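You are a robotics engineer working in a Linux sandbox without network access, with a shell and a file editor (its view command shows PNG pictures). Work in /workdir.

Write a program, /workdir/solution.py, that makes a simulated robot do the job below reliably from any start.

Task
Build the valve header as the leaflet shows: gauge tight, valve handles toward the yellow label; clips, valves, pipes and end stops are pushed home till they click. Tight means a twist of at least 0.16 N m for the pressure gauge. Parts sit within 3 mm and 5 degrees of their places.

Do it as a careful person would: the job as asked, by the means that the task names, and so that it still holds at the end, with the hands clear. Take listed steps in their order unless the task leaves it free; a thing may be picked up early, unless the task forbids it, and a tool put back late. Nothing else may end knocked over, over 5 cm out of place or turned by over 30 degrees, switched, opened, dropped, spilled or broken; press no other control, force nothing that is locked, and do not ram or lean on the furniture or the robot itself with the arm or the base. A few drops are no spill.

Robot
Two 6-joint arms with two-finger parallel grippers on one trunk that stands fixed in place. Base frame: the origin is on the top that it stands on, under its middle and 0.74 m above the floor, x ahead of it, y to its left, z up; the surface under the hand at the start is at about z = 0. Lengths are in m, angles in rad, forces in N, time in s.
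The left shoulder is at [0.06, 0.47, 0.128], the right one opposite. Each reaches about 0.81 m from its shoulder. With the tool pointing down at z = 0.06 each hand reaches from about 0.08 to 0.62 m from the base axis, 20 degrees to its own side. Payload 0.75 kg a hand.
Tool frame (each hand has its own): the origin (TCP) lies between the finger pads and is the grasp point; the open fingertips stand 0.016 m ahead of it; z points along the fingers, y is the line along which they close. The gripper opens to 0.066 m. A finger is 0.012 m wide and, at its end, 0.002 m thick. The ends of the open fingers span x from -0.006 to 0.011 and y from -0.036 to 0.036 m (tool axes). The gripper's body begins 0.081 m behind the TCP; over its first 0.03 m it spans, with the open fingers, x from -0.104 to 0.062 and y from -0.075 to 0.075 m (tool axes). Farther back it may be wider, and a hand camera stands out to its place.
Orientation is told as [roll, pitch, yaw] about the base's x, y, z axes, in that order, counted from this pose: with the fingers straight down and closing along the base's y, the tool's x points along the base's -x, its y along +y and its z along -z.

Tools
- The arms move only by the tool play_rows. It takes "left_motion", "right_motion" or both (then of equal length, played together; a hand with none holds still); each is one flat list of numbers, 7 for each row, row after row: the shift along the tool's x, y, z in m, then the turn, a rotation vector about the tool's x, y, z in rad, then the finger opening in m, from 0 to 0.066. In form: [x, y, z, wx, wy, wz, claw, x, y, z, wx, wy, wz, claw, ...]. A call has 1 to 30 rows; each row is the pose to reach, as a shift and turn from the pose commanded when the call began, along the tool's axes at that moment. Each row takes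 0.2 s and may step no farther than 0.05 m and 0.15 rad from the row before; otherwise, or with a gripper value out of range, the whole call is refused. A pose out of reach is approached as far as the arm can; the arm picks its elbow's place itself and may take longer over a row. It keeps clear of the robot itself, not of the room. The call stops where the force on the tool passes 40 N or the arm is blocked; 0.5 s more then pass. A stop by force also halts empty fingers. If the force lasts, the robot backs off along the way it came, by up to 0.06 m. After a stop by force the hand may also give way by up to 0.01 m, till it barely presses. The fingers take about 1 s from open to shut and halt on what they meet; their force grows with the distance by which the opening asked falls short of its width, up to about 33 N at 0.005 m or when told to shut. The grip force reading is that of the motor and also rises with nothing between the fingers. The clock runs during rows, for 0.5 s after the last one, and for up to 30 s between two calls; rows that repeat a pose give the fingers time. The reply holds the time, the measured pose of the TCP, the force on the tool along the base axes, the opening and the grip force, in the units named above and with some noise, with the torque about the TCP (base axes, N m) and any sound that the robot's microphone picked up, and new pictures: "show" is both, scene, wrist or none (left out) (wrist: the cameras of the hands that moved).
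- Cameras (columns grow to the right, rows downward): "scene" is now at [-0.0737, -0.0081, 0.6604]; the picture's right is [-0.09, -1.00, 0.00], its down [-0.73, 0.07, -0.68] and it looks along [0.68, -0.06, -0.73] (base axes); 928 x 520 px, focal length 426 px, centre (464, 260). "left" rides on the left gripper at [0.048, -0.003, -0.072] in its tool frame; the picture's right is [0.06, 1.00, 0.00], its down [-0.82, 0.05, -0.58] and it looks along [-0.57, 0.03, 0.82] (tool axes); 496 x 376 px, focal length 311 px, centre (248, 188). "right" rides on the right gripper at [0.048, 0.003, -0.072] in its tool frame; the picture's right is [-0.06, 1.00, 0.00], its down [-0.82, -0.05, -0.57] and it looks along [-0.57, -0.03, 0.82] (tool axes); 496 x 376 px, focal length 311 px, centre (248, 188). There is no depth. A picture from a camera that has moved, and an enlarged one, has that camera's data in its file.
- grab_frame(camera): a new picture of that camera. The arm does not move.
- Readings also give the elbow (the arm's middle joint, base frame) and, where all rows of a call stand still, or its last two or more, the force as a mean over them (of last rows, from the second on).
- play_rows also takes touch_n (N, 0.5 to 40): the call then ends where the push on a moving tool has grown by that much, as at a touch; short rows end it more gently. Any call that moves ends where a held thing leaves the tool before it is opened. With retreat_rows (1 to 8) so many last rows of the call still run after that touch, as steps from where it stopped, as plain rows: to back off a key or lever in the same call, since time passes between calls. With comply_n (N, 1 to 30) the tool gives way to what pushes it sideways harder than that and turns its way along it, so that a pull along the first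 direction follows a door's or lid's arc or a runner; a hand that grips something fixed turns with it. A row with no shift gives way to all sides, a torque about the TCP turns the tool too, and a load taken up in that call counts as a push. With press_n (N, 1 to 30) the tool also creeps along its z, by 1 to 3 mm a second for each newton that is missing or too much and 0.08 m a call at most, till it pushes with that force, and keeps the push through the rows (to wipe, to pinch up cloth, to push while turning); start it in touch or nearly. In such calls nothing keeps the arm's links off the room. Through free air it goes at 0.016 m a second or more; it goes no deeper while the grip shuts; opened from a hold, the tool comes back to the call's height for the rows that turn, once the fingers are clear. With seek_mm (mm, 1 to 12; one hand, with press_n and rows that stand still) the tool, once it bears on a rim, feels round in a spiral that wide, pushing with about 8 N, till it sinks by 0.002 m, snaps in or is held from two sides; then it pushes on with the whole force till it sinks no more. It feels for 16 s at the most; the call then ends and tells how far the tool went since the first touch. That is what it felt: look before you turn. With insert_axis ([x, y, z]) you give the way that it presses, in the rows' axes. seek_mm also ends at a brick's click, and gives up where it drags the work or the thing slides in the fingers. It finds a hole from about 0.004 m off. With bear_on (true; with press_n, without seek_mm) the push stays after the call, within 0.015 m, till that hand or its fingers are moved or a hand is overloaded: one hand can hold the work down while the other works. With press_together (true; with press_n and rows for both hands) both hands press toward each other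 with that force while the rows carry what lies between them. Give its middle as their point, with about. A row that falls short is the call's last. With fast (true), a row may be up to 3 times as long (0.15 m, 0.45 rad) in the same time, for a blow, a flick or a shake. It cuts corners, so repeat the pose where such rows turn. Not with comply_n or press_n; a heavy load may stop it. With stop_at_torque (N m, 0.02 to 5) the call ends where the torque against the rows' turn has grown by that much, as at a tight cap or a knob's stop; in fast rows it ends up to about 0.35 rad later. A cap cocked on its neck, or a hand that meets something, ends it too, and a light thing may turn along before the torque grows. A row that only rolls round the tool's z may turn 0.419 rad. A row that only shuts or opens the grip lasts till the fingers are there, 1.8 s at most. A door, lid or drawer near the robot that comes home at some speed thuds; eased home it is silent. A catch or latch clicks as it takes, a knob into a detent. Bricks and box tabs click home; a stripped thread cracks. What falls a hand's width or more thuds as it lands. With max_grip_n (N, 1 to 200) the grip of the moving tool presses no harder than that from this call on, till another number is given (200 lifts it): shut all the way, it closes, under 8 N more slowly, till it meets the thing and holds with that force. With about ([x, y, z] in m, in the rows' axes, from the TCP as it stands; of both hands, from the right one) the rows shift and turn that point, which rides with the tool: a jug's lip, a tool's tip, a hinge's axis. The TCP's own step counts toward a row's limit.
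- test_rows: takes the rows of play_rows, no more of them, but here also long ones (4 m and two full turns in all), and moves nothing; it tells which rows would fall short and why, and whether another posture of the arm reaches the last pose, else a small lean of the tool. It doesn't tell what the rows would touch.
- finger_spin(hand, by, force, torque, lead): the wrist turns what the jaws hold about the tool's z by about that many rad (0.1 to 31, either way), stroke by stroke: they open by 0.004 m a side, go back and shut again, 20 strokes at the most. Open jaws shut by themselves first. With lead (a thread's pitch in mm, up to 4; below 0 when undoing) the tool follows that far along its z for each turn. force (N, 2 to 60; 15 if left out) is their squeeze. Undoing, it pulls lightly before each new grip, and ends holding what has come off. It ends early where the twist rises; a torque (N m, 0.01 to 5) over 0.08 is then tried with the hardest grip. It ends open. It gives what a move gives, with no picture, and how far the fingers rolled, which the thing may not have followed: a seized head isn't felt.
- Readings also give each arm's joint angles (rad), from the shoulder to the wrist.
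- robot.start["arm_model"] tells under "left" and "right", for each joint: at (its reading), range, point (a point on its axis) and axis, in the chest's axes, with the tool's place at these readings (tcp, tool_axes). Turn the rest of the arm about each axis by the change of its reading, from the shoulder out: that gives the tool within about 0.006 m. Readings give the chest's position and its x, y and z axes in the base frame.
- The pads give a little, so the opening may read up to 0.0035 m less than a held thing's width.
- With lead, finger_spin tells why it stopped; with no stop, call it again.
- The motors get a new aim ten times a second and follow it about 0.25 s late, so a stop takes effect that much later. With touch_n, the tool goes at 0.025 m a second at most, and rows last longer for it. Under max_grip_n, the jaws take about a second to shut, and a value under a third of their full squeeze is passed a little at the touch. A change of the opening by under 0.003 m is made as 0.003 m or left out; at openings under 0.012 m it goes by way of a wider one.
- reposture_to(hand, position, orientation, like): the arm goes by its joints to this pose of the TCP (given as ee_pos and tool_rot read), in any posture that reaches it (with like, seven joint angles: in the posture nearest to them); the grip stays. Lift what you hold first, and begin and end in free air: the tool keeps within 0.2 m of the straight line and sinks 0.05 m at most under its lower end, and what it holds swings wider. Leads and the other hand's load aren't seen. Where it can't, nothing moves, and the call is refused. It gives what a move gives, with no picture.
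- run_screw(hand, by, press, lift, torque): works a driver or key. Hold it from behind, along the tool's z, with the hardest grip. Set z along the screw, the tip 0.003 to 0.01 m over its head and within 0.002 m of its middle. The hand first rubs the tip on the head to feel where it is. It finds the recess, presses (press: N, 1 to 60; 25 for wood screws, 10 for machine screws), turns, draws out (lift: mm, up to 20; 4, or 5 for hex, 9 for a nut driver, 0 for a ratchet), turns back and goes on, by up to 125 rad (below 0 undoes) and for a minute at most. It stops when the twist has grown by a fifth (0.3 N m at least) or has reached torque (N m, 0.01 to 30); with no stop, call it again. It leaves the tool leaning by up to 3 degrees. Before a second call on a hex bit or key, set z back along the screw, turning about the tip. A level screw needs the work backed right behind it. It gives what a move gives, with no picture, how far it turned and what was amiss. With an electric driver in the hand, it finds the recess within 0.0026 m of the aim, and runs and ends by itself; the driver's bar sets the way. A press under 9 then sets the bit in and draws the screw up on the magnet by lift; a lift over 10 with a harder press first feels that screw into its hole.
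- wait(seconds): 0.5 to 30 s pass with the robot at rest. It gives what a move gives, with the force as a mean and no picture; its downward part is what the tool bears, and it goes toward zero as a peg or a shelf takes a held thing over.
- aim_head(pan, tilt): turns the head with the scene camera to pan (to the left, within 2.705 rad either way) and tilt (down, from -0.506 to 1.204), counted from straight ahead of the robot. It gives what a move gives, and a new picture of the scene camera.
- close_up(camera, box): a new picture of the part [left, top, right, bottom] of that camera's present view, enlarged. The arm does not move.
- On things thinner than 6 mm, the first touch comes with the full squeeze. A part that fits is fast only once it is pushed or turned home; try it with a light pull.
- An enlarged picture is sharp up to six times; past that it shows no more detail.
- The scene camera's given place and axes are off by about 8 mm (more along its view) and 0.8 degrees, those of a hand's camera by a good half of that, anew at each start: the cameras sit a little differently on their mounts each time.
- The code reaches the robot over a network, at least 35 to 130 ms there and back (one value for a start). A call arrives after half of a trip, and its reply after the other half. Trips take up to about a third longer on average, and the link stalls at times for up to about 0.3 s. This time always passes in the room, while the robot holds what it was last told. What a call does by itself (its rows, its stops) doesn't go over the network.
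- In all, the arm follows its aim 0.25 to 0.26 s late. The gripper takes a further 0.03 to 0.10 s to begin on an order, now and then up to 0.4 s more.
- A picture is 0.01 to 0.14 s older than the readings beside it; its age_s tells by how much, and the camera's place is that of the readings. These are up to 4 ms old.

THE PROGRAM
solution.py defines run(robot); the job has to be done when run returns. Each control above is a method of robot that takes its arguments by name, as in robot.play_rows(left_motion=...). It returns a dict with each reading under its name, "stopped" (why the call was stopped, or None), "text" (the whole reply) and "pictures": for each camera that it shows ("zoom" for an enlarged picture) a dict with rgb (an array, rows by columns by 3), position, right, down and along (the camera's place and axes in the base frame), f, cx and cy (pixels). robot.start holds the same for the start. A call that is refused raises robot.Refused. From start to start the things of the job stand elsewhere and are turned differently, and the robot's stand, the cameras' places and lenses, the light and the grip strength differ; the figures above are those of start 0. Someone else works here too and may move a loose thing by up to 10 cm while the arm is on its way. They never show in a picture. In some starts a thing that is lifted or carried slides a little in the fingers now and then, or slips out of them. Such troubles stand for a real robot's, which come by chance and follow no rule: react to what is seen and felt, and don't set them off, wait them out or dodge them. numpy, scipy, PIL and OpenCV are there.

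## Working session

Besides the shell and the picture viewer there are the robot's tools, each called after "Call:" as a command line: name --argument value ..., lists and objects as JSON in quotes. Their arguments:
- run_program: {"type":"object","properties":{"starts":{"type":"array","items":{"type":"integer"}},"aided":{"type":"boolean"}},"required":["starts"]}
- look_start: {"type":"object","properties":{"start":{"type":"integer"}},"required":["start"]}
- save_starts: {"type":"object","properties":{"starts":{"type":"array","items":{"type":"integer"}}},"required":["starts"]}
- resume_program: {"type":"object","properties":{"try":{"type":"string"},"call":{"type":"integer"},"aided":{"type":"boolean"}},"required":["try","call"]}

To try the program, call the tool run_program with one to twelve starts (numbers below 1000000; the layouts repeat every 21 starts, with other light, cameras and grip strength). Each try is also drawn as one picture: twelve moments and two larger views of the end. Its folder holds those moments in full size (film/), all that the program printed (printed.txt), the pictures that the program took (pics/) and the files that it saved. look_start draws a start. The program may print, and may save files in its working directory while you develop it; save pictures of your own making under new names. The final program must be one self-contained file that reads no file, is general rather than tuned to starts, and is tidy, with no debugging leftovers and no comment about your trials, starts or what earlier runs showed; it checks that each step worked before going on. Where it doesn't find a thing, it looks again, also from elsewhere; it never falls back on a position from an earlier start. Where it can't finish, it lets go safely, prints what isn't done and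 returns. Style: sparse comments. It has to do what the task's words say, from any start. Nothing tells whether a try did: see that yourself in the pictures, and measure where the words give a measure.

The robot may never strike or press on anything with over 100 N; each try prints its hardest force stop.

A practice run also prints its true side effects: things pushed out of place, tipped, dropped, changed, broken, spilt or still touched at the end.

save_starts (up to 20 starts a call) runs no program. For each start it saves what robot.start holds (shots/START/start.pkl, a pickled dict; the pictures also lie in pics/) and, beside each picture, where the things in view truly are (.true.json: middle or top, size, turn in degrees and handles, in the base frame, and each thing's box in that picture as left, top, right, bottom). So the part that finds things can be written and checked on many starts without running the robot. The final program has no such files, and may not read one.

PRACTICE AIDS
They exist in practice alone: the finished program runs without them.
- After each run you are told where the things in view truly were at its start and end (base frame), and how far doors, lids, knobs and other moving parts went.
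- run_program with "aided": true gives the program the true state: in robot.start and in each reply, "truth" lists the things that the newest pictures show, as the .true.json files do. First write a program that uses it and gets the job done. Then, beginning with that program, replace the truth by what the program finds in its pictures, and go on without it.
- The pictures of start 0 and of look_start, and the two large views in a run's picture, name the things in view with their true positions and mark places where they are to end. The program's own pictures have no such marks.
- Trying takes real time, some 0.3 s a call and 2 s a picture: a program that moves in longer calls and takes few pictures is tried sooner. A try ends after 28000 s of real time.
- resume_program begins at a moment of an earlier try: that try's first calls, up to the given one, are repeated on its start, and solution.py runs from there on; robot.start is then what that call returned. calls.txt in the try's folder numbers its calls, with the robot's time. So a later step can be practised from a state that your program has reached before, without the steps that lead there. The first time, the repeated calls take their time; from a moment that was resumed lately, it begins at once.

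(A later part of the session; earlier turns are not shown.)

```bash
cd /workdir; cat src/c_vision.py; cat dev/tail.py dev/full.py dev/x.py dev/rep.py; cat dev/F
```

```text
# ---------------------------------------------------------------- pictures

def ramp(v, lo, hi):
    return np.clip((v - lo) / (hi - lo), 0, 1)


def exposure(rgb):
    """How bright the plywood and the table top are in a picture."""
    r, g, b = rgb[::4, ::4].reshape(-1, 3).T + .005
    wood = (np.abs(g / r - .88) < .05) & (np.abs(b / r - .68) < .1) & (r > .3)
    table = (g / r > 1.05) & (g / r < 1.3) & (np.abs(b / g - 1) < .07) & (g > .3)
    levels = np.r_[g[wood], g[table] / .92]
    return np.percentile(levels, 60) if len(levels) > .04 * len(g) else .72


def stuff_maps(rgb):
    """How much each pixel looks like each material, from 0 to 1."""
    rgb = cv2.GaussianBlur(rgb, (0, 0), .8)
    h, s, v = cv2.split(cv2.cvtColor(rgb, cv2.COLOR_RGB2HSV))
    r, g, b = cv2.split(cv2.GaussianBlur(rgb, (0, 0), 1.) + .02)
    h = np.where(h > 300, h - 360, h)
    lit, dull = ramp(v * s, .03, .09), ramp(v * s, .16, .09)
    shade = v / np.float32(exposure(rgb))
    green, cool = np.clip(np.log(g * g / r / b) / 2, .005, .06), np.log(b / r)
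    return {
        RED: ramp(s, .45, .62) * ramp(h, 16, 9) * ramp(h, -40, -25) * lit,
        BLUE: ramp(s, .35, .52) * ramp(h, 195, 205) * ramp(h, 260, 245) * lit,
        WHITE: ramp(s, .25, .14) * ramp(v, .38, .65) * ramp(r / g, .92, .98),
        BRASS: np.maximum(ramp(s, .54, .7) * ramp(h, 27, 33) * (1 - dull), ramp(v, .88, .95) * ramp(h, 43, 47) * ramp(s, .25, .36)) * ramp(h, 68, 58),
        COPPER: ramp(s, .54, .7) * ramp(h, 8, 14) * ramp(h, 33, 27) * (1 - dull),
        BLACK: ramp(shade, .55, .32) * dull,
        GREY: ramp(shade + 7.5 * (green - .035) + .3 * ramp(cool, .02, -.1), .85, .62) * dull,
    }


def sample(image, uv):
    uv = uv.astype(np.float32)
    return cv2.remap(image, uv[..., 0], uv[..., 1], cv2.INTER_LINEAR, borderMode=cv2.BORDER_REPLICATE)


def white_balance(rgb):
    """Gains that give the board's plywood its usual tint."""
    c = rgb[::3, ::3].reshape(-1, 3) + 1e-3
    g, b = c[:, 1] / c[:, 0], c[:, 2] / c[:, 0]
    wood = (c[:, 0] > 100) & (c[:, 0] < 250) & (b > .5) & (b < .86) & (g < 1.03) & (g / b > 1.15) & (g / b < 1.45)
    if wood.mean() < .02:
        return np.ones(3)
    gain = np.array([1, .88 / np.median(g[wood]), .68 / np.median(b[wood])])
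    return gain / gain.min()


class View:
    """A picture with its camera; T is the camera's pose in the frame that is fitted in."""

    def __init__(self, picture, gain=1.):
        self.raw = picture['rgb']
        self.rgb = np.minimum(self.raw * (gain / 255.), 1).astype(np.float32)
        self.f = picture['f']
        self.centre = np.array([picture['cx'], picture['cy']]) - .5
        self.size = np.array(self.rgb.shape[1::-1])
        self.told = pose(np.array(picture['position']) * 1e3, frame(picture['along'], picture['right']))
        self.T = self.told
        self.stuff = stuff_maps(self.rgb)
        self.smooth = cv2.GaussianBlur(np.sqrt(self.rgb + .02), (0, 0), .9)
        gx, gy = (cv2.Sobel(self.smooth, -1, a, 1 - a, scale=1 / 8) for a in (1, 0))
        xx, yy, xy = ((a * b).sum(-1) for a, b in ((gx, gx), (gy, gy), (gx, gy)))
        self.lines = np.dstack([xx - yy, 2 * xy]) / (xx + yy + 4e-4)[..., None]
        self.fields = {}

    @property
    def eye(self):
        return self.T[:3, 3]

    def project(self, P):
        L = (P - self.eye) @ self.T[:3, :3]
        return self.centre + self.f * L[..., :2] / np.maximum(L[..., 2:], 1)

    def depth(self, P):
        return (P - self.eye) @ self.T[:3, 2]

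    def rays(self, uv):
        d = (np.asarray(uv, float) - self.centre) / self.f
        return d @ self.T[:3, :2].T + self.T[:3, 2]

    def on_level(self, uv, z):
        d = self.rays(uv)
        return self.eye + d * (z - self.eye[2]) / d[..., 2:]

    def inside(self, uv, margin=3):
        return ((uv > margin) & (uv < self.size - 1 - margin)).all(-1)

    def paint(self, shape, scale):
        """The pixels that a shape covers, in the picture shrunk by scale."""
        mask = np.zeros(np.round(self.size[::-1] / scale).astype(int), np.uint8)
        for P in shape.hulls():
            if self.depth(P).min() > 5:
                uv = np.clip((self.project(P) + .5) / scale - .5, -1e4, 1e4)
                cv2.fillConvexPoly(mask, cv2.convexHull(np.round(uv * 4).astype(np.int32)), 1, shift=2)
        return mask

    def field(self, stuff, blur, uv):
        """Slope of a material's map, or doubled edge direction, about 1 on a clean edge."""
        k = 1 if blur < 3 else 2 if blur < 6 else 4
        if (stuff, blur) not in self.fields:
            m = self.lines if stuff is None else self.stuff[stuff]
            m = cv2.GaussianBlur(cv2.resize(m, None, fx=1 / k, fy=1 / k, interpolation=cv2.INTER_AREA), (0, 0), blur / k)
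            if stuff is not None:
                m = np.dstack([cv2.Sobel(m, -1, a, 1 - a) for a in (1, 0)])
            self.fields[stuff, blur] = m * np.float32(.5 + blur / 2 if stuff is None else (blur + .3) * 2.5 / 8 / k)
        return sample(self.fields[stuff, blur], (uv + .5) / k - .5)


class Edges:
    """The visible edge points of a shape in a view, with the material on either side."""

    def __init__(self, view, shape, others=None, most=500):
        self.view = view
        k, u, d = shape.outline(view.eye)
        P = shape.points(k, u)
        keep = np.flatnonzero(view.inside(view.project(P)) & (view.depth(P) > 15))
        keep = keep[shape.cast(view.eye, P[keep], .08)[1] > 1 - .4 / view.depth(P[keep])]
        if len(keep) > 1.5 * most:
            keep = keep[np.linspace(0, len(keep) - 1, int(1.5 * most)).astype(int)]
        k, u, d, P = k[keep], u[keep], d[keep], P[keep]
        uv, z = view.project(P), view.depth(P)
        t = view.project(P + .1 * np.einsum('nij,nj->ni', shape.R[k], d)) - uv
        n = unit(np.c_[-t[:, 1], t[:, 0]])
        good = np.linalg.norm(t, axis=1) * z / view.f > .02
        whole = shape + others
        sides = []
        for s in (-1, 1):
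            first, far = whole.cast(view.eye, view.eye + view.rays(uv + 2 * s * n) * z[:, None])
            sides.append(np.where(np.isfinite(far), whole.stuff[first], -1))
            good &= ~((first >= len(shape.kind)) & (far < 1 - 6 / z))
        self.k, self.u, self.P, self.uv, self.z, self.n = (a[good] for a in (k, u, P, uv, z, n))
        self.behind, self.ahead = sides[0][good], sides[1][good]
        self.border = self.behind != self.ahead
        self.count = len(self.P)

    def slope(self, about):
        """Pixel shift of each point for a shift and a turn of the shape about a point."""
        R = self.view.T[:3, :3]
        xy = (self.uv - self.view.centre) / self.view.f
        J = (R.T[None, :2] - xy[..., None] * R[:, 2]) * (self.view.f / self.z)[:, None, None]
        return np.concatenate([J, np.cross((self.P - about)[:, None], J)], -1)

    def support(self, uv, blur, pick=slice(None)):
        """How well the picture shows these edges at the places uv (points by tries by 2)."""
        n, behind, ahead = self.n[pick], self.behind[pick], self.ahead[pick]
        n = n.astype(np.float32)[:, None]
        e = self.view.field(None, blur, uv)
        plain = e[..., 0] * (n[..., 0] ** 2 - n[..., 1] ** 2) + e[..., 1] * 2 * n[..., 0] * n[..., 1]
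        out = .4 * np.clip(plain, -.3, 1)
        signed, count = np.zeros_like(out), np.zeros((len(out), 1), np.float32)
        for stuff in self.view.stuff:
            sign = (ahead == stuff).astype(np.float32) - (behind == stuff)
            i = np.flatnonzero(sign)
            if len(i):
                g = self.view.field(stuff, blur, uv[i])
                signed[i] += sign[i, None] * (g[..., 0] * n[i, :, 0] + g[..., 1] * n[i, :, 1])
                count[i] += 1
        return out + .6 * np.clip(signed / np.sqrt(np.maximum(count, 1)), -.5, 1)

    def measure(self, reach):
        """Offset along the normal to the likeliest edge near each point, and its weight."""
        steps = np.arange(-np.ceil(reach) - 1, np.ceil(reach) + 1.1, .5)
        uv = self.uv[:, None] + steps[:, None] * self.n[:, None]
        colour = sample(self.view.smooth, uv)
        g = np.linalg.norm(colour[:, 2:] - colour[:, :-2], axis=-1)
        fit = np.maximum(self.support(uv[:, 2:-2], 1.5), 0)
        mid = g[:, 1:-1]
        merit = fit * mid / (mid + .02) * ((mid >= g[:, 2:]) & (mid >= g[:, :-2]))
        i = (merit * np.exp(-(steps[2:-2] / reach) ** 2)).argmax(1)
        j = np.arange(self.count)
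        a, b, c = g[j, i], g[j, i + 1], g[j, i + 2]
        return steps[i + 2] + .25 * np.clip((c - a) / (2 * b - a - c + 1e-9), -1, 1), merit[j, i]


def leeway(shift, spin, axes=np.eye(3)):
    """Six columns that span the likely shifts (mm) and turns (degrees) along the given axes."""
    S = np.zeros((6, 6))
    S[:3, :3] = axes[:3, :3] * shift
    S[3:, 3:] = axes[:3, :3] * spin * DEG
    return S


def moved_cov(cov, by):
    """A covariance of shift and turn, told for a point that lies by so much from the present one."""
    A = np.eye(6)
    A[:3, 3:] = np.cross(np.eye(3), by).T
    return A @ cov @ A.T


class Fit:
    """Pose of a shape from its edges in one or more views, starting from a guess T and a leeway."""

    def __init__(self, views, shape, T, S, others=None, about=(0, 0, 0), search=True, tries=500):
        self.views, self.shape, self.others, self.S = views, shape, others, S
        self.start, self.about = T, apply(T, about)
        self.x = np.zeros(6)
        self.score, self.count, self.explained, self.cov = 0., 0, 0., S @ S.T
        if search:
            self.search(tries)
        self.refine((5, 3, 2, 1.5) if search else (7, 4, 2.5, 1.5))

    @property
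    def T(self):
        m = self.S @ self.x
        return shifted(turn(m[3:], self.about), m[:3]) @ self.start

    def edges(self, most=500):
        shape = self.shape.at(self.T)
        found = [Edges(v, shape, self.others, most) for v in self.views]
        pivot = self.about + (self.S @ self.x)[:3]
        return [(e, e.slope(pivot) @ self.S) for e in found if e.count]

    def search(self, tries):
        swarm, shrink = None, 1.
        for blur in (12, 6, 6, 3, 3, 1.5):
            seen = self.edges(130)
            if not seen:
                return
            J = np.concatenate([j for _, j in seen])
            size = np.sqrt((J ** 2).sum(1).mean(0)) + 1e-6
            if swarm is None:
                if blur > 3 and size.max() < 1.2 * blur:
                    continue
                swarm = RNG.normal(size=(3 * tries, 6))
            else:
                jitter = RNG.normal(size=(tries, 6)) * np.minimum(.7 * blur / size, shrink)
                jitter[:len(swarm)] = 0
                swarm = np.resize(swarm, (tries, 6)) + jitter
            shrink *= .7
            score = 0
            for e, j in seen:
                uv = e.uv[:, None] + (j @ (swarm - self.x).T).transpose(0, 2, 1)
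                score = score + e.support(uv, blur).sum(0)
            score = score / len(J) - .004 * (swarm ** 2).sum(1)
            swarm = swarm[np.argsort(-score)[:tries // 12]]
            self.x = swarm[0].copy()

    def refine(self, reaches):
        for reach in reaches:
            seen = self.edges()
            if not seen:
                self.score, self.count, self.explained = 0., 0, 0.
                return
            J = np.concatenate([np.einsum('ni,nij->nj', e.n, j) for e, j in seen])
            off, merit = (np.concatenate(a) for a in zip(*(e.measure(reach) for e, _ in seen)))
            step = np.zeros(6)
            for _ in range(5):
                miss = off - J @ step
                w = merit / (1 + (miss / (reach / 2.5)) ** 2) ** 2 * min(1, 150 / len(J))
                H = J.T @ (w[:, None] * J) + np.eye(6)
                step = np.linalg.solve(H, J.T @ (w * off) - self.x)
            self.x = self.x + step
        hit = merit * np.exp(-(miss / 1.5) ** 2)
        border = np.concatenate([e.border for e, _ in seen])
        self.count = int(border.sum())
        self.score = float(hit.sum() / (self.count + .4 * (len(J) - self.count) + 10))
        self.cov = self.S @ np.linalg.inv(H) @ self.S.T
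        crowd = np.concatenate([np.exp(-cdist(e.uv, e.uv, 'sqeuclidean') / 100).sum(1) for e, _ in seen])
        self.explained = float(((hit - .08) / crowd).sum())


# ======== DEV
import sys, pickle, time, os, traceback, json
np.set_printoptions(precision=1,suppress=True,linewidth=200)
LOGF=open('log.txt','w'); T00=time.time()
def log(*a): print(f'[{PX.n}]',*a,file=LOGF,flush=True)
class Proxy:
    n=0; truth=None; clock=0
    def bind(s,r,n0): s.r=r; s.start=r.start; s.Refused=r.Refused; s.n=n0; s.n0=n0; s.wait_t=0
    def __getattr__(s,k):
        if k.startswith('__') or k=='r': raise AttributeError(k)
        def call(**kw):
            t=time.time(); rep=getattr(s.r,k)(**kw); s.n+=1; s.wait_t+=time.time()-t
            s.clock=rep.get('clock',s.clock)
            if rep.get('truth'): s.truth=rep['truth']
            for cam,pic in (rep.get('pictures') or {}).items():
                name=f'p{s.n:04d}_{cam}.png'; cv2.imwrite(name,np.ascontiguousarray(pic['rgb'][...,::-1]),[cv2.IMWRITE_PNG_COMPRESSION,1]); pic['file']=name; PICS.append({a:b for a,b in pic.items() if a!='rgb'})
            odd=[l for l in rep['text'].splitlines() if l.strip() and not l.startswith(('left_','right_','clock','chest','head pan','left joints','right joints','truth','stopped','stops so far')) and 'pics/' not in l and k not in ('close_up','grab_frame')]
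            if odd or rep['stopped']: log('   !',k,(rep['stopped'] or '')[:110],odd)
            return rep
        return call
    def __reduce__(s): return (getpx,())
def getpx(): return PX
PX=Proxy(); PICS=[]
def draw(view,items,others=None):
    im=np.ascontiguousarray((view.rgb[...,::-1]*255).astype(np.uint8))
    for i,sh in enumerate(items):
        e=Edges(view,sh,others,2000)
        for u,b in zip(e.uv,e.border): cv2.circle(im,tuple((u*8).astype(int)),6,[(0,255,0),(255,0,255)][i%2] if b else (0,160,255),-1,cv2.LINE_AA,3)
    return im
def tru(part):
    th=PX.truth or []
    th=th['things'] if isinstance(th,dict) else th
    c=[t for t in th if part.kind in t['name'] and (part.colour or '') in t['name'] and 'mount' not in t['name'] and 'board' not in t['name']]
    c=sorted(c,key=lambda t:-t['centre'][2] if not(part.home) else norm(np.array(t['centre'])*1e3-part.centre()))[:1]
    return ' '.join(f"true{np.array(t['centre'])*1e3} {t['yaw']} {t['tilt']}" for t in c)
def wrap(cls,name,after=None,before=None):
    f=getattr(cls,name)
    def g(*a,**k):
        b=before(*a,**k) if before else None
        r=f(*a,**k)
        if after: after(r,b,*a,**k)
        return r
    setattr(cls,name,g)
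def D(A,B): v,w=gap(A,B); return f'{v}{w/DEG}'
LAST=[]
wrap(Fit,'__init__',lambda r,b,s,*a,**k:(LAST.append(s),LAST.__delitem__(slice(0,-16))))
def snap(tag,fit):
    for i,v in enumerate(fit.views): cv2.imwrite(f'o{PX.n:04d}_{tag}{i}.jpg',draw(v,[fit.shape.at(fit.T)],fit.others))
wrap(Eyes,'locate',lambda r,b,s,h,*a,**k:(log('  locate',h.name,'%.2f n%d'%(LAST[-1].score,LAST[-1].count),D(b,h.pose())),snap('loc',LAST[-1])),lambda s,h,*a,**k:h.pose())
wrap(Eyes,'calibrate',lambda r,b,s,h,*a:log('lens',h.name,D(lens(h.side),h.lens),h.error[:6]/DEG,h.error[6:9]))
def _spot(r,b,s,view,part,hidden,T=None,*a):
    if T is not None:
        log('  spot',part.name,r is not None and D(T,r))
        if r is not None: cv2.imwrite(f'o{PX.n:04d}_spot.jpg',draw(view,[part.shape.at(r)],hidden))
wrap(Eyes,'spot',_spot)
wrap(Eyes,'check_grip',lambda r,b,s,h,*a:(log('  grip %.2f w%.1f'%(r,h.width),D(inv(b),inv(h.grip)),tru(h.held)),snap('grip',LAST[-1])),lambda s,h,*a:h.grip)
wrap(Eyes,'held_pose',lambda r,b,s,h,spot,*a:(log('  held %.2f'%r[1],'off',r[0][:3,3]-spot,'tilt',r[0][:2,2]/DEG,'yaw %.1f'%(np.arctan2(r[0][1,0],r[0][0,0])/DEG),'dgrip',D(inv(b),inv(h.grip)),tru(h.held)),snap('heldA',LAST[-2-11*(h.held.kind=='valve')]),snap('heldB',LAST[-1])),lambda s,h,*a:h.grip)
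wrap(Job,'choose',lambda r,b,s,p:log('plan',r.part.name,r.hand.name,'w',r.width,'firm',r.firm,'cost %.1f'%r.cost,'z',(r.part.T@r.grip)[:3,2]*10,'at',r.part.centre(),r.way is not None and r.way[-1],'%.0fs'%(time.time()-b)),lambda s,p:time.time())
wrap(Eyes,'facing',lambda r,b,s,h,v:(log('NOTE facing',v.name,'%.1f'%(gap(s.bench['header'].T,v.T)[1][2]/DEG),'%.2f %.2f'%(LAST[-12].score,max(f.score for f in LAST[-11:])),tru(v)),snap('face',max(LAST[-11:],key=lambda f:f.score))))
wrap(Planner,'put',lambda r,b,s,h,f:log(' put',r[2],r[0][:3,3],'z',(r[0]@r[1]@h.grip)[:3,2]*10,'%.0fs'%(time.time()-b)),lambda *a:time.time())
wrap(Hand,'slide',lambda r,b,s,T,*a,**k:log('    slide',D(T,s.pose()),'F',s.force,'load %.1f'%s.load))
wrap(Hand,'jaws',lambda r,b,s,o,**k:log('    jaws',o,'-> %.1f'%s.width,s.reply[s.name+'_finger_force']))
SERVO=open('servo.pkl','wb')
wrap(Hand,'follow',lambda r,b,s,path,*a,**k:(pickle.dump(dict(side=s.side,q0=b[0],c0=b[1],path=np.array(path),cmd=inverse(s.side,s.aim)[0],q=s.q,load=s.load,trim=b[2],force=s.force,held=s.held and s.held.name),SERVO),SERVO.flush()),lambda s,*a,**k:(s.q,inverse(s.side,s.aim)[0],s.trim.copy()))
wrap(Hand,'bear',lambda r,b,s,f:log('    bear',f,D(b,s.pose()),'F',s.force,s.heard),lambda s,f:s.pose())
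wrap(Hand,'tap',lambda r,b,s,T,*a:log('    tap',(T-TOOL_[0])[:2,3],'->',((s.pose()-TOOL_[0])@inv(s.grip))[:3,3],'F',s.force))
TOOL_=[0]
wrap(Hand,'wriggle',lambda r,b,s,T,*a:log('    wrig ->',((s.pose()-TOOL_[0])@inv(s.grip))[:3,3],'F',s.force))
wrap(Job,'sway',lambda r,b,s,c,p:log('NOTE sway',c,r,'%.2f'%LAST[-3+list(COLOURS).index(c)].score,tru(s.bench[c+(' pipe' if s.bench[c+' pipe'].home else ' valve')])))
wrap(Job,'feel',lambda r,b,s,h,tool:log('NOTE feel',h.held.name,bool(r),len(NT)),lambda s,h,tool:(TOOL_.__setitem__(0,tool),NT.clear()))
NT=[]; wrap(Hand,'tap',lambda *a:NT.append(1))
wrap(Hand,'twist',lambda r,b,s,*a:log('    twist %.2f q5 %.2f -> %.2f z %.1f'%(r,b,s.q[5],s.pose()[2,3])),lambda s,*a:s.q[5])
wrap(Eyes,'ends',lambda r,b,s,v,p,*a:p.kind=='valve' and log('  ends',p.name,'%.2f %.2f lead %.2f'%(LAST[-2].score,LAST[-1].score,p.lead),r[:3,2]*10))
wrap(Eyes,'seated',lambda r,b,s,p:(log('NOTE seated',p.name,r,'%.2f %.2f'%(LAST[-2].score,LAST[-1].score),D(b,LAST[-1].T),p.T is not None and tru(p)),snap('seat',LAST[-1])),lambda s,p:p.T)
wrap(Eyes,'inspect',lambda r,b,s,p,poses,h=None:log('  inspect',p.name,len(poses),h and h.name,p.T is not None and (p.centre(),p.T[:3,2]*10)))
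def _bench(r,b,s):
    log('mount',s.bench.mount[:3,3],'clutter',[c.c[0] for c in s.bench.clutter])
    for p in s.bench.parts: log(' ',p.name,p.T is not None and (p.centre(),p.T[:3,2]*10))
    cv2.imwrite('o0000_bench.jpg',draw(s.wide,[s.bench.shape()]))
wrap(Eyes,'find_bench',_bench)
def save(job,tag,extra=None):
    for v in [job.eyes.wide]+[h.wide for h in job.hands]: v.fields={}; v.stuff=v.rgb=v.smooth=v.raw=v.lines=None
    for h in job.hands: h.reply={}
    pickle.dump((PX.n,todict(job),extra),open(f'state{PX.n}.pkl','wb')); log('SAVED',tag,PX.n,tru(job.bench[tag]) if tag in ORDER else '','t=%.0f real=%.0f robot=%.0f'%(PX.clock,time.time()-T00,PX.wait_t))
CL={c.__name__:c for c in (Job,Eyes,Hand,Bench,Part,Shape,View,Grips)}
def todict(o,memo=None):
    memo={} if memo is None else memo
    if id(o) in memo: return memo[id(o)]
    if o is PX: return '<robot>'
    if type(o).__name__ in CL:
        d=memo[id(o)]={'__cls':type(o).__name__}
        d.update({k:todict(v,memo) for k,v in vars(o).items() if k not in ('grips','marks')}); return d
    if isinstance(o,list): l=memo[id(o)]=[]; l+=[todict(v,memo) for v in o]; return l
    return o
def fromdict(o,memo):
    if id(o) in memo: return memo[id(o)]
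    if isinstance(o,str) and o=='<robot>': return PX
    if isinstance(o,dict) and '__cls' in o:
        x=memo[id(o)]=object.__new__(CL[o['__cls']]); x.marks=None
        vars(x).update({k:fromdict(v,memo) for k,v in o.items() if k!='__cls'}); return x
    if isinstance(o,list): l=memo[id(o)]=[]; l+=[fromdict(v,memo) for v in o]; return l
    return o
def load(robot,path):
    robot=getattr(robot,'r',robot)
    n,d,extra=pickle.load(open(path,'rb')); PX.bind(robot,n); job=fromdict(d,{})
    for p,new in zip(job.bench.parts,make_parts()):
        vars(p).update({k:v for k,v in vars(new).items() if k not in vars(p) or k in('shape','skin','rests','twins','middle','radius')})
    job.hands[0].other,job.hands[1].other=job.hands[::-1]
    for o,new in zip([job]+job.hands,[{'failed':[]}]+[dict(astray=False,strength=558.,span=h.width,firm=True) for h in job.hands]): vars(o).update({k:v for k,v in new.items() if k not in vars(o)})
    JOB.append(job)
    return job,extra
EPI=open('episodes.pkl','wb'); JOB=[]; DEPTH_=[0]
wrap(View,'__init__',lambda r,b,s,pic,gain=1.:setattr(s,'src',({a:b for a,b in pic.items() if a!='rgb'},gain)))
def light(job):
    b=job.bench; cam=lambda v:v and dict(T=v.T,f=v.f,centre=v.centre,size=v.size)
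    return dict(board=b.board,mount=b.mount,clutter=[c.arrays for c in b.clutter],parts=[{k:v for k,v in vars(p).items() if k in('T','home','lead','hints','missed','last','set_in','used','failed')} for p in b.parts],
      hands=[dict({k:v for k,v in vars(h).items() if k not in('robot','other','reply','wide','held')},held=h.held and h.held.name,wide=cam(getattr(h,'wide',None))) for h in job.hands],
      eyes=dict({k:v for k,v in vars(job.eyes).items() if k not in ('robot','bench','hands','wide')},wide=cam(getattr(job.eyes,'wide',None))))
def enc(a):
    if isinstance(a,View): return ('View',a.src,a.T)
    if isinstance(a,Part): return ('Part',a.name)
    if isinstance(a,Hand): return ('Hand',a.name)
    if isinstance(a,Shape): return ('Shape',a.arrays)
    if isinstance(a,dict): return ('Pic',{k:v for k,v in a.items() if k!='rgb'})
    if isinstance(a,(list,tuple)): return ('List',[enc(x) for x in a])
    return ('',a)
def record(name):
    f=getattr(Eyes,name)
    def g(s,*a,**k):
        if DEPTH_[0]: return f(s,*a,**k)
        head=pickle.dumps((light(JOB[0]),[enc(x) for x in a],{n:enc(x) for n,x in k.items()})); i=len(PICS); DEPTH_[0]=1
        try: return f(s,*a,**k)
        finally: DEPTH_[0]=0; pickle.dump(dict(name=name,n=PX.n,head=head,pics=PICS[i:],truth=PX.truth),EPI); EPI.flush()
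    setattr(Eyes,name,g)
for name in ('find_bench','calibrate','locate','spot','ends','check_grip','held_pose','inspect','survey','seated','leans','facing'): record(name)
wrap(Job,'__init__',lambda r,b,s,*a:JOB.append(s))
class Done(BaseException): pass
def print(*a,**k):
    if k: return __import__('builtins').print(*a,**k)
    log('PRINT',*a); FAULTS.append(a)
    if sys.exc_info()[0] not in (None,Trouble): log('Traceback BUG',traceback.format_exc())
    if len(FAULTS)>MAXF: raise Done
FAULTS=[]; MAXF=12
def run(robot):
    PX.bind(robot,0)
    try: main(PX)
    except Done: log('DONE')
    except Exception: s=traceback.format_exc(); log(s); print(s[-200:],flush=True)
    log('END t=%.0f real=%.0f robot=%.0f'%(PX.clock,time.time()-T00,PX.wait_t))
def finish(job):
    for name in ORDER:
        part=job.bench[name]
        if not part.home:
            job.persist(job.install,name,20); save(job,name)
    for name in ORDER[-3:]: job.persist(job.upright,name,4)
def main(robot):
    job=Job(robot); job.prepare(); save(job,'prep'); finish(job)
def main(robot):
    job=Job(robot); job.prepare(); save(job,'prep')
    for name in ORDER[:2]: job.persist(job.install,name,20); save(job,name)
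exec(open('/workdir/dev/util.py').read())
import types, os
def episodes(run):
    out=[]; F=open(f'/workdir/runs/{run}/episodes.pkl','rb')
    while True:
        try: e=pickle.load(F); e['run']=run; out.append(e)
        except Exception: return out
def pic(run,d): return dict(d,rgb=cv2.imread(f'/workdir/runs/{run}/'+d['file'])[...,::-1].copy())
class Out(Exception): pass
class Player:
    Refused=KeyError
    def __init__(s,e): s.e=e; s.i=0; s.start=pickle.load(open('/workdir/shots/0/start.pkl','rb'))
    def nxt(s,key):
        if s.i>=len(s.e['pics']): raise Out
        s.i+=1; return {'pictures':{key:pic(s.e['run'],s.e['pics'][s.i-1])}}
    def grab_frame(s,camera): return s.nxt(camera)
    def close_up(s,**k): return s.nxt('zoom')
    def aim_head(s,**k): return s.nxt('scene')
def cam(d):
    if d is None: return None
    v=object.__new__(View); vars(v).update(d); return v
def restore(e):
    L,a,k=pickle.loads(e['head']); job=Job(Player(e)); b=job.bench
    b.board,b.mount=L['board'],L['mount']; b.clutter=[Shape(arrays=c) for c in L['clutter']]
    for p,d in zip(b.parts,L['parts']): vars(p).update(d)
    for h,d in zip(job.hands,L['hands']): vars(h).update(d); h.held=h.held and b[h.held]; h.wide=cam(h.wide)
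    vars(job.eyes).update(L['eyes']); job.eyes.wide=cam(job.eyes.wide)
    def dec(x):
        if x[0]=='View': v=View(pic(e['run'],x[1][0]),x[1][1]); v.T=x[2]; return v
        if x[0]=='Part': return b[x[1]]
        if x[0]=='Hand': return job.hands[x[1]=='right']
        if x[0]=='Shape': return Shape(arrays=x[1])
        if x[0]=='Pic': return pic(e['run'],x[1])
        if x[0]=='List': return [dec(y) for y in x[1]]
        return x[1]
    return job,[dec(x) for x in a],{n:dec(x) for n,x in k.items()}
def replay(e):
    job,a,k=restore(e); return job,a,getattr(job.eyes,e['name'])(*a,**k)
def ep(run,n,name=None): return [e for e in episodes(run) if e['n']==n and name in (None,e['name'])][0]
def things(e):
    t=e['truth'] or []; return t['things'] if isinstance(t,dict) else t
def D(A,B): v,w=gap(A,B); return f'{v.round(1)}{(w/DEG).round(1)}'
class Mosaic(Player):
    """serves scene close-ups from all the scene pictures of an episode"""
    def __init__(s,e,wide=None):
        Player.__init__(s,e); s.P=sorted((pic(e['run'],d) for d in e['pics']),key=lambda p:p['f']); s.w=wide or dict(f=s.P[0]['f'],centre=np.array([s.P[0]['cx'],s.P[0]['cy']])-.5)
    def aim_head(s,**k): return {'pictures':{'scene':s.P[0]}}
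    def close_up(s,camera,box):
        k=928/(box[2]-box[0]); f=s.w['f']*k; c=(s.w['centre']+.5-box[:2])*k; out=np.zeros((520,928,3),np.uint8)
        for p in s.P:
            a=f/p['f']
            if a<.7: continue
            M=np.c_[np.eye(2)*a,c-.5-a*(np.array([p['cx'],p['cy']])-.5)]
            cv2.warpAffine(p['rgb'],M,(928,520),out,cv2.INTER_CUBIC,cv2.BORDER_TRANSPARENT)
        return {'pictures':{'zoom':dict(s.P[0],rgb=out,f=f,cx=c[0],cy=c[1])}}
def tr_of(th,part,T=None):
    c=[t for t in th if part.kind in t['name'] and (part.colour or '') in t['name'] and 'mount' not in t['name'] and 'board' not in t['name']]
    T=part.T if T is None else T
    return min(c,key=lambda t:norm(np.array(t['centre'])*1e3-part.centre(T))) if c and T is not None else None
def alltruth(st):
    out={}
    for k in (st%21,st%21+21):
        if k<40:
            for c in ('scene','left','right'):
                for t in json.load(open(f'/workdir/shots/{k}/pics/000_{c}.true.json'))['things']:
                    out[t['name'],round(t['centre'][0],2) if 'clip' in t['name'] else 0,round(t['centre'][1],1) if 'clip' in t['name'] else 0]=t
    return list(out.values())
#!/bin/bash
for d in /workdir/runs/$1*/; do echo "== $(basename $d) $(grep END $d/log.txt)"; grep -E 'PRINT|DONE|   !|NOTE seated .* (False|None) |NOTE feel .* False|Error' $d/log.txt | grep -v "heard: snap\|went since" | cut -c1-${W:-130} | tail -${2:-14}; echo -n "taps: "; grep 'NOTE feel' $d/log.txt | awk '{n=$4; if(NF>6) n=substr($4,1,1) substr($5,1,1); printf "%s%s%s ", substr(n,1,2), $NF, ($(NF-1)=="False")?"!":""}'; echo; done
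```

```bash
cd /workdir; ls runs/046_start64 | head -80; cut -c1-220 runs/046_start64/log.txt | head -120
```

```text
calls.txt
episodes.pkl
film
film.png
log.txt
o0000_bench.jpg
o0022_loc0.jpg
o0029_loc0.jpg
o0033_loc0.jpg
o0034_spot.jpg
o0036_loc0.jpg
o0037_spot.jpg
o0049_loc0.jpg
o0050_spot.jpg
o0052_loc0.jpg
o0053_spot.jpg
o0062_loc0.jpg
o0063_spot.jpg
o0070_loc0.jpg
o0071_spot.jpg
o0073_loc0.jpg
o0074_spot.jpg
o0086_loc0.jpg
o0087_spot.jpg
o0094_loc0.jpg
o0095_spot.jpg
o0097_loc0.jpg
o0098_spot.jpg
o0107_loc0.jpg
o0108_spot.jpg
o0115_loc0.jpg
o0116_spot.jpg
o0118_loc0.jpg
o0119_spot.jpg
o0127_loc0.jpg
o0128_spot.jpg
o0136_loc0.jpg
o0137_spot.jpg
o0139_loc0.jpg
o0140_spot.jpg
o0144_grip0.jpg
o0147_grip0.jpg
o0148_loc0.jpg
o0155_loc0.jpg
o0156_spot.jpg
o0158_loc0.jpg
o0159_spot.jpg
o0163_grip0.jpg
o0166_grip0.jpg
o0167_loc0.jpg
o0170_heldA0.jpg
o0170_heldB0.jpg
o0173_heldA0.jpg
o0173_heldB0.jpg
o0176_heldA0.jpg
o0176_heldB0.jpg
o0182_seat0.jpg
o0186_loc0.jpg
o0187_spot.jpg
o0189_loc0.jpg
o0190_spot.jpg
o0195_grip0.jpg
o0197_grip0.jpg
o0198_loc0.jpg
o0201_heldA0.jpg
o0201_heldB0.jpg
p0003_scene.png
p0004_zoom.png
p0005_zoom.png
p0006_zoom.png
p0007_zoom.png
p0008_zoom.png
p0009_zoom.png
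p0010_zoom.png
p0011_zoom.png
p0012_zoom.png
p0013_zoom.png
p0014_zoom.png
p0015_zoom.png
p0016_zoom.png
[7]   inspect header 2 None (array([585.3, -49.6,  28.7]), array([ 0.3, -0.1, 10. ]))
[8]   ends blue valve 0.56 0.40 lead 0.16 [-9.3 -1.  -3.5]
[8]   inspect blue valve 1 None (array([ 305.5, -275.9,   21.4]), array([-9.3, -1. , -3.5]))
[9]   ends white valve 0.47 0.39 lead 0.08 [ 9.4 -3.3  0.2]
[9]   inspect white valve 2 None (array([ 501.1, -348.3,   25.8]), array([ 9.4, -3.3,  0.2]))
[10]   ends red valve 0.52 0.45 lead 0.07 [-2.7  9.6 -0.1]
[10]   inspect red valve 1 None (array([ 540.6, -233.6,   25.9]), array([-2.7,  9.6, -0.1]))
[11]   inspect gauge 1 None (array([582.2, 228.7,  26.5]), array([-6.7, -7.4,  0.2]))
[12]   inspect first clip 3 None (array([ 571.4, -352.1,   26.4]), array([ 0. ,  0.2, 10. ]))
[13]   inspect second clip 2 None (array([570.8, 162.1,  26.5]), array([ 0.2,  0. , 10. ]))
[14]   inspect blue stop 1 None (array([ 433.1, -437. ,   10.7]), array([ 0.1,  0. , 10. ]))
[15]   inspect white stop 3 None (array([464. , 279.7,  24.6]), array([ 0.1,  0.1, 10. ]))
[16]   inspect red stop 1 None (array([ 454.6, -375.5,   24.7]), array([ 0.2,  0.1, 10. ]))
[16] mount [413.8 -51.5  14. ] clutter [array([208.1, -13.5, 135.7]), array([280.8, 389.2,   1.5])]
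[16]   header (array([585.3, -49.6,  28.7]), array([ 0.3, -0.1, 10. ]))
[16]   blue pipe (array([352.8, 182. ,  56.5]), array([ 0.,  0., 10.]))
[16]   white pipe (array([427.8, 183.9,  56.5]), array([ 0.,  0., 10.]))
[16]   red pipe (array([502.8, 185.8,  56.5]), array([ 0.,  0., 10.]))
[16]   blue valve (array([ 305.5, -275.9,   21.4]), array([-9.3, -1. , -3.5]))
[16]   white valve (array([ 501.1, -348.3,   25.8]), array([ 9.4, -3.3,  0.2]))
[16]   red valve (array([ 540.6, -233.6,   25.9]), array([-2.7,  9.6, -0.1]))
[16]   gauge (array([582.2, 228.7,  26.5]), array([-6.7, -7.4,  0.2]))
[16]   first clip (array([ 571.4, -352.1,   26.4]), array([ 0. ,  0.2, 10. ]))
[16]   second clip (array([570.8, 162.1,  26.5]), array([ 0.2,  0. , 10. ]))
[16]   blue stop (array([ 433.1, -437. ,   10.7]), array([ 0.1,  0. , 10. ]))
[16]   white stop (array([464. , 279.7,  24.6]), array([ 0.1,  0.1, 10. ]))
[16]   red stop (array([ 454.6, -375.5,   24.7]), array([ 0.2,  0.1, 10. ]))
[22]   locate left 0.40 n269 [-14.9  -3.8   0.3][-1.2  1.5 -3.8]
[22]   locate left 0.43 n332 [ 4.2  2.2 -2.1][ 0.3 -1.7  0.4]
[22]   locate left 0.43 n245 [-0.3  0.5  0.5][-0.2 -0.1 -0.1]
[22] lens left [-1.3  0.9 -0.3][-0.2 -0.1 -0.3] [-0.3 -0.1  0.3  1.6 -0.6 -4.2] [-11.8  -0.2  -0.7]
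[29]   locate right 0.46 n286 [-6.6 -4.4 -2.2][-1.1  1.3 -2.3]
[29]   locate right 0.38 n301 [-2.1  1.3  0.9][0.2 0.6 0.5]
[29]   locate right 0.53 n224 [0.9 0.3 0.6][ 0.3 -0.  -0.1]
[29] lens right [-4.1 -5.3  0.8][ 0.3 -0.3 -0.3] [ 0.6  0.2 -0.2  0.3  1.7  2.9] [-0.1 -4.4 -1.2]
[30] SAVED prep 30  t=60 real=94 robot=42
[30] plan header right w 15.8 firm False cost 25.2 z [ 6.7  1.9 -7.2] at [585.3 -49.6  28.7] [  0. -48.   0.] 40s
[33]   locate right 0.30 n57 [0.6 2.4 0.5][ 0.5 -0.1  0.2]
[34]   spot header [ 6.6 -0.5 -1. ][-0.5 -1.3 -1. ]
[35]     slide [-0.7  0.   1.6][0.2 0.3 0.1] F [-3.3 -3.1 -0.8] load 0.0
[36]   locate right 0.14 n16 [-0.7  0.2 -0.7][ 0.1 -0.1 -0.1]
[37]   spot header [-0.6  0.1  0.3][-0.3  1.2  0.1]
[38]     slide [-0.4 -0.1 -0.8][-0.4 -0.   0.1] F [-1.  -0.8  0.3] load 0.0
[39]     jaws 0 -> 15.2 33.0
[41]     jaws 28.7 -> 29.0 0.1
[42]     slide [ 2.  -0.2 -0.3][ 0.1 -0.3 -0. ] F [ 7.5  7.5 -0.8] load 0.0
[46] plan header right w 15.8 firm False cost 17.1 z [ 6.9 -0.1 -7.2] at [586.6 -89.3  27.8] [-32. -32.   0.] 3s
[49]   locate right 0.34 n65 [-0.6  0.7 -0.9][ 0.1 -0.1  0.2]
[50]   spot header [0.5 0.8 0.1][ 0.3 -0.9  0.3]
[51]     slide [ 0.9 -0.2 -0.3][ 0.1  0.1 -0.2] F [ 1.9  3.  -1.1] load 0.0
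[52]   locate right 0.12 n17 [-0.6  0.3 -0.7][ 0.1  0.  -0.1]
[53]   spot header [ 27.  -47.5  -0.1][ 0.   0.1 -0. ]
[53] PRINT header: the header does not lie as thought
[54]     jaws 41.0 -> 41.3 0.2
[55]     slide [-1.1  0.8 -2.2][ 0. -0. -0.] F [ 6.   8.6 -0.5] load 0.0
[59] plan header right w 15.8 firm True cost 18.8 z [ 5.   5.  -7.1] at [ 614.1 -136.    27.7] False 2s
[62]   locate right 0.37 n69 [-1.6 -0.8  0.1][-0.1  0.1 -0.3]
[63]   spot header [-30.7  47.8  -0.7][0.6 0.4 0.5]
[63] PRINT header: the header does not lie as thought
[67] plan header right w 15.8 firm False cost 17.7 z [ 3.4  6.2 -7. ] at [583.3 -88.2  27. ] [-24. -48.   0.] 2s
[70]   locate right 0.24 n53 [-0.3  0.2 -0.4][ 0.  -0.1 -0.3]
[71]   spot header [ 2.2 -0.4  0.6][-0.5 -0.5 -0.3]
[72]     slide [ 1.4 -0.4  1. ][ 0.1  0.  -0.4] F [2.9 1.4 0.5] load 0.0
[73]   locate right 0.23 n13 [-0.6  0.4 -0.7][ 0.2 -0.   0. ]
[74]   spot header [0.4 0.8 0.1][-1.2 -0.2 -0.1]
[75]     slide [-1.7  0.4 -1.4][0.  0.2 0.2] F [-3.6 -1.4 -1.8] load 0.0
[76]     slide [1.1 0.6 1.1][ 0.1 -0.4 -0.1] F [ 2.3  2.1 -0.6] load 0.0
[77]     jaws 0 -> 15.5 33.4
[79]     jaws 29.7 -> 30.4 0.0
[80]     slide [-0.9 -3.5 -2.6][ 0.   0.6 -0.4] F [ 1.   0.1 -2.5] load 0.0
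[84] plan header right w 15.8 firm False cost 11.8 z [ 1.1  3.6 -9.3] at [ 564.6 -131.    31.1] [ 16. -88.   0.] 3s
[86]   locate right 0.41 n254 [-2.3 -0.1 -1.1][ 0.1  0.2 -0.3]
[87]   spot header [-21.   54.6  -1.1][0.4 1.4 3.5]
[87] PRINT header: the header does not lie as thought
[91]   inspect header 3 None (array([ 572.5, -121.1,   28.6]), array([ 0.1, -0.1, 10. ]))
[91] plan header right w 15.8 firm True cost 13.2 z [ 7.   0.7 -7.1] at [ 572.5 -121.1   28.6] False 5s
[94]   locate right 0.34 n59 [ 0.4 -0.3 -1.3][ 0.  -0.3 -0.3]
[95]   spot header [ 3.4 -1.8 -1.2][-0.   0.2 -0.9]
[96]     slide [-1.3 -0.  -0.6][-0.2  0.2  0. ] F [-3.8 -3.6 -1.8] load 0.0
[97]   locate right 0.12 n22 [-0.7  0.4 -0.6][ 0.  -0.  -0.1]
[98]   spot header [ 30.5 -45.5  -1. ][-0.3  0.3 -0.3]
[98] PRINT header: the header does not lie as thought
[99]     jaws 39.099999999999994 -> 39.3 0.1
[100]     slide [ 1.4 -0.1 -0.1][ 0.  -0.2  0. ] F [6.3 7.6 0.2] load 0.0
[104] plan header right w 15.8 firm False cost 13.8 z [ 3.7  0.3 -9.3] at [ 606.4 -168.4   26.4] [-16. -56.   0.] 2s
[107]   locate right 0.46 n62 [ 0.2 -0.1 -1.3][ 0.1 -0.6  0.3]
[108]   spot header [-30.1  46.7   0.6][-0.2 -0.1  0.8]
[108] PRINT header: the header does not lie as thought
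[112] plan header right w 15.8 firm True cost 16.1 z [ 7.   0.6 -7.2] at [ 576.2 -121.7   27. ] False 2s
[115]   locate right 0.37 n66 [-1.6  0.6 -0.8][ 0.1  0.1 -0.4]
[116]   spot header [ 0.1 -1.1 -0.5][ 0.2 -0.5 -0.6]
[117]     slide [-0.5 -0.6  0.3][ 0.2 -0.1 -0.1] F [-3.4 -3.4 -1.9] load 0.0
[118]   locate right 0.13 n28 [-0.9  0.4 -0.6][ 0.  -0.1 -0. ]
[119]   spot header [ 30.4 -46.2  -0.8][-0.8  0.3 -0.4]
[119] PRINT header: the header does not lie as thought
[124]   inspect header 3 None (array([ 568.8, -120.4,   32.2]), array([ 0.1, -0.1, 10. ]))
[124] plan header right w 15.8 firm False cost 12.0 z [ 3.7 -0.6 -9.3] at [ 568.8 -120.4   32.2] [  16. -104.    0.] 2s
[127]   locate right 0.45 n132 [-0.9 -0.1 -1.3][-0.  -0.2 -0.4]
[128]   spot header [ 36.6 -48.6  -1.7][-0.8 -0.9 -1.3]
[128] PRINT header: the header does not lie as thought
[133]   inspect header 3 None (array([ 572.5, -121.1,   28.7]), array([ 0.1, -0.1, 10. ]))
[133] plan header right w 15.8 firm True cost 16.6 z [ 4.5  5.5 -7.1] at [ 572.5 -121.1   28.7] False 2s
[136]   locate right 0.31 n83 [-1.2 -0.1 -0.4][-0.4 -0.1 -0.2]
[137]   spot header [ 2.2 -2.  -2. ][-1.2  0.1 -1.4]
[138]     slide [-0.5 -1.3 -0.9][-0.1  0.2  0.2] F [-3.4 -2.6 -1. ] load 0.0
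[139]   locate right 0.05 n17 [ 0.3 -0.   0.1][ 0.1 -0.3 -0.3]
[140]   spot header [ 0.5  0.4 -0.7][0.7 0.1 0.5]
[141]     slide [ 0.  -1.3  0.6][-0.2 -0.2 -0.1] F [ 1.5 -0.6 -1. ] load 0.0
[142]     jaws 0 -> 15.2 32.7
[143]     slide [1.1 1.1 0.8][ 0.4 -0.1 -0.4] F [10.6  6.3 -5.9] load 5.3
[144]   grip 0.43 w15.2 [ 0.7 -0.1  0.2][ 0.7  0.  -0.3] true[ 583. -116.   76.] -56.0 2
[144]  put False [ 543. -480.   16.] z [-1.7  6.9 -7. ] 0s
[147]   grip 0.38 w15.2 [ 0. -0. -0.][ 0.3 -0.   0.1] true[ 537. -480.   63.] 0.0 1
[148]   locate right 0.42 n169 [ 1.4 -1.7  0. ][ 0.1 -0.3  0.7]
[149]     slide [ 0.3  0.4 -0.9][ 0.   0.3 -0.2] F [ 4.8 -2.2 -7.5] load 5.3
[150]     slide [-1.   1.   2.3][ 0.  -0.2 -0. ] F [-3.7 -0.3 -5.4] load 5.3
[151]     bear 0 [-0.  -0.   0.1][-0.  0.  0.] F [ 3.9 -1.8 -7.2] 
[152]     jaws 28.7 -> 29.0 0.1
[153]     slide [-1.2  0.3  1.3][ 0.  0. -0.] F [-3.5  2.9 -0.4] load 0.0
[153] plan header right w 25.4 firm True cost 1.9 z [ 3.9  0.  -9.2] at [ 539.1 -479.    15.4] False 1s
```

```bash
cd /workdir; cat dev/mont.py dev/util.py | head -40; python3 dev/mont.py view/m.png 3 0.9 runs/046_start64/o00{50,53,63,87,98}_spot.jpg runs/046_start64/o0128_spot.jpg
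```

```text
import sys, cv2, numpy as np
FIT=__name__=='__main__'
def mont(files,out,cols,scale=1.0,crop=None,labels=None):
    import os; ims=[]; files=[f for f in files if not isinstance(f,str) or os.path.exists(f)]
    for i,f in enumerate(files):
        im=cv2.imread(f) if isinstance(f,str) else f.copy()
        if crop: im=im[crop[1]:crop[3],crop[0]:crop[2]]
        im=cv2.resize(im,None,fx=scale,fy=scale,interpolation=cv2.INTER_AREA if scale<1 else cv2.INTER_CUBIC)
        if scale>0 and im.shape[1]>scale*620: im=cv2.resize(im,None,fx=scale*600/im.shape[1],fy=scale*600/im.shape[1],interpolation=cv2.INTER_AREA) if isinstance(f,str) and FIT else im
        t=labels[i] if labels else (f[-22:] if isinstance(f,str) else str(i))
        cv2.putText(im,t,(3,14),0,0.45,(0,0,0),3); cv2.putText(im,t,(3,14),0,0.45,(0,255,255),1)
        ims.append(im)
    h=max(i.shape[0] for i in ims); w=max(i.shape[1] for i in ims)
    rows=(len(ims)+cols-1)//cols
    M=np.zeros((rows*h,cols*w,3),np.uint8)
    for k,im in enumerate(ims):
        M[k//cols*h:k//cols*h+im.shape[0],k%cols*w:k%cols*w+im.shape[1]]=im
    cv2.imwrite(out,M)
if __name__=='__main__':
    mont(sys.argv[4:],sys.argv[1],int(sys.argv[2]),float(sys.argv[3]))
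import sys,glob,json,pickle,time
sys.path.insert(0,'/workdir/dev')
for f in sorted(glob.glob('/workdir/src/*.py')): exec(compile(open(f).read(),f,'exec'))
from mont import mont
np.set_printoptions(precision=2,suppress=True,linewidth=170)
def loadpic(f):
    d=json.load(open(f[:-4]+'.json')); d['rgb']=cv2.imread(f)[...,::-1].copy(); return d
def draw(view,items,others=None,k=1,gamma=1):
    im=cv2.resize(np.ascontiguousarray((255*(view.raw[...,::-1]/255.)**gamma).astype(np.uint8)),None,fx=k,fy=k,interpolation=cv2.INTER_CUBIC)
    for i,sh in enumerate(items):
        e=Edges(view,sh,others,2000)
        for u,b in zip(e.uv,e.border): cv2.circle(im,tuple(((u+.5)*k*8-4).astype(int)),7,[(0,255,0),(255,0,255),(255,255,0)][i%3] if b else (0,160,255),-1,cv2.LINE_AA,3)
    return im
NAME={-1:'left',1:'right'}
def readT(r,s): return pose(np.array(r[NAME[s]+'_ee_pos'])*1e3,Rotation.from_euler('xyz',r[NAME[s]+'_tool_rot']).as_matrix()@DOWN)
def readq(r,s): return np.delete(np.array(r[NAME[s]+'_joint angles']),2)
def truth(s): return {(t['name'],i):t for i,t in enumerate(json.load(open(f'/workdir/shots/{s}/pics/000_scene.true.json'))['things'])}
```

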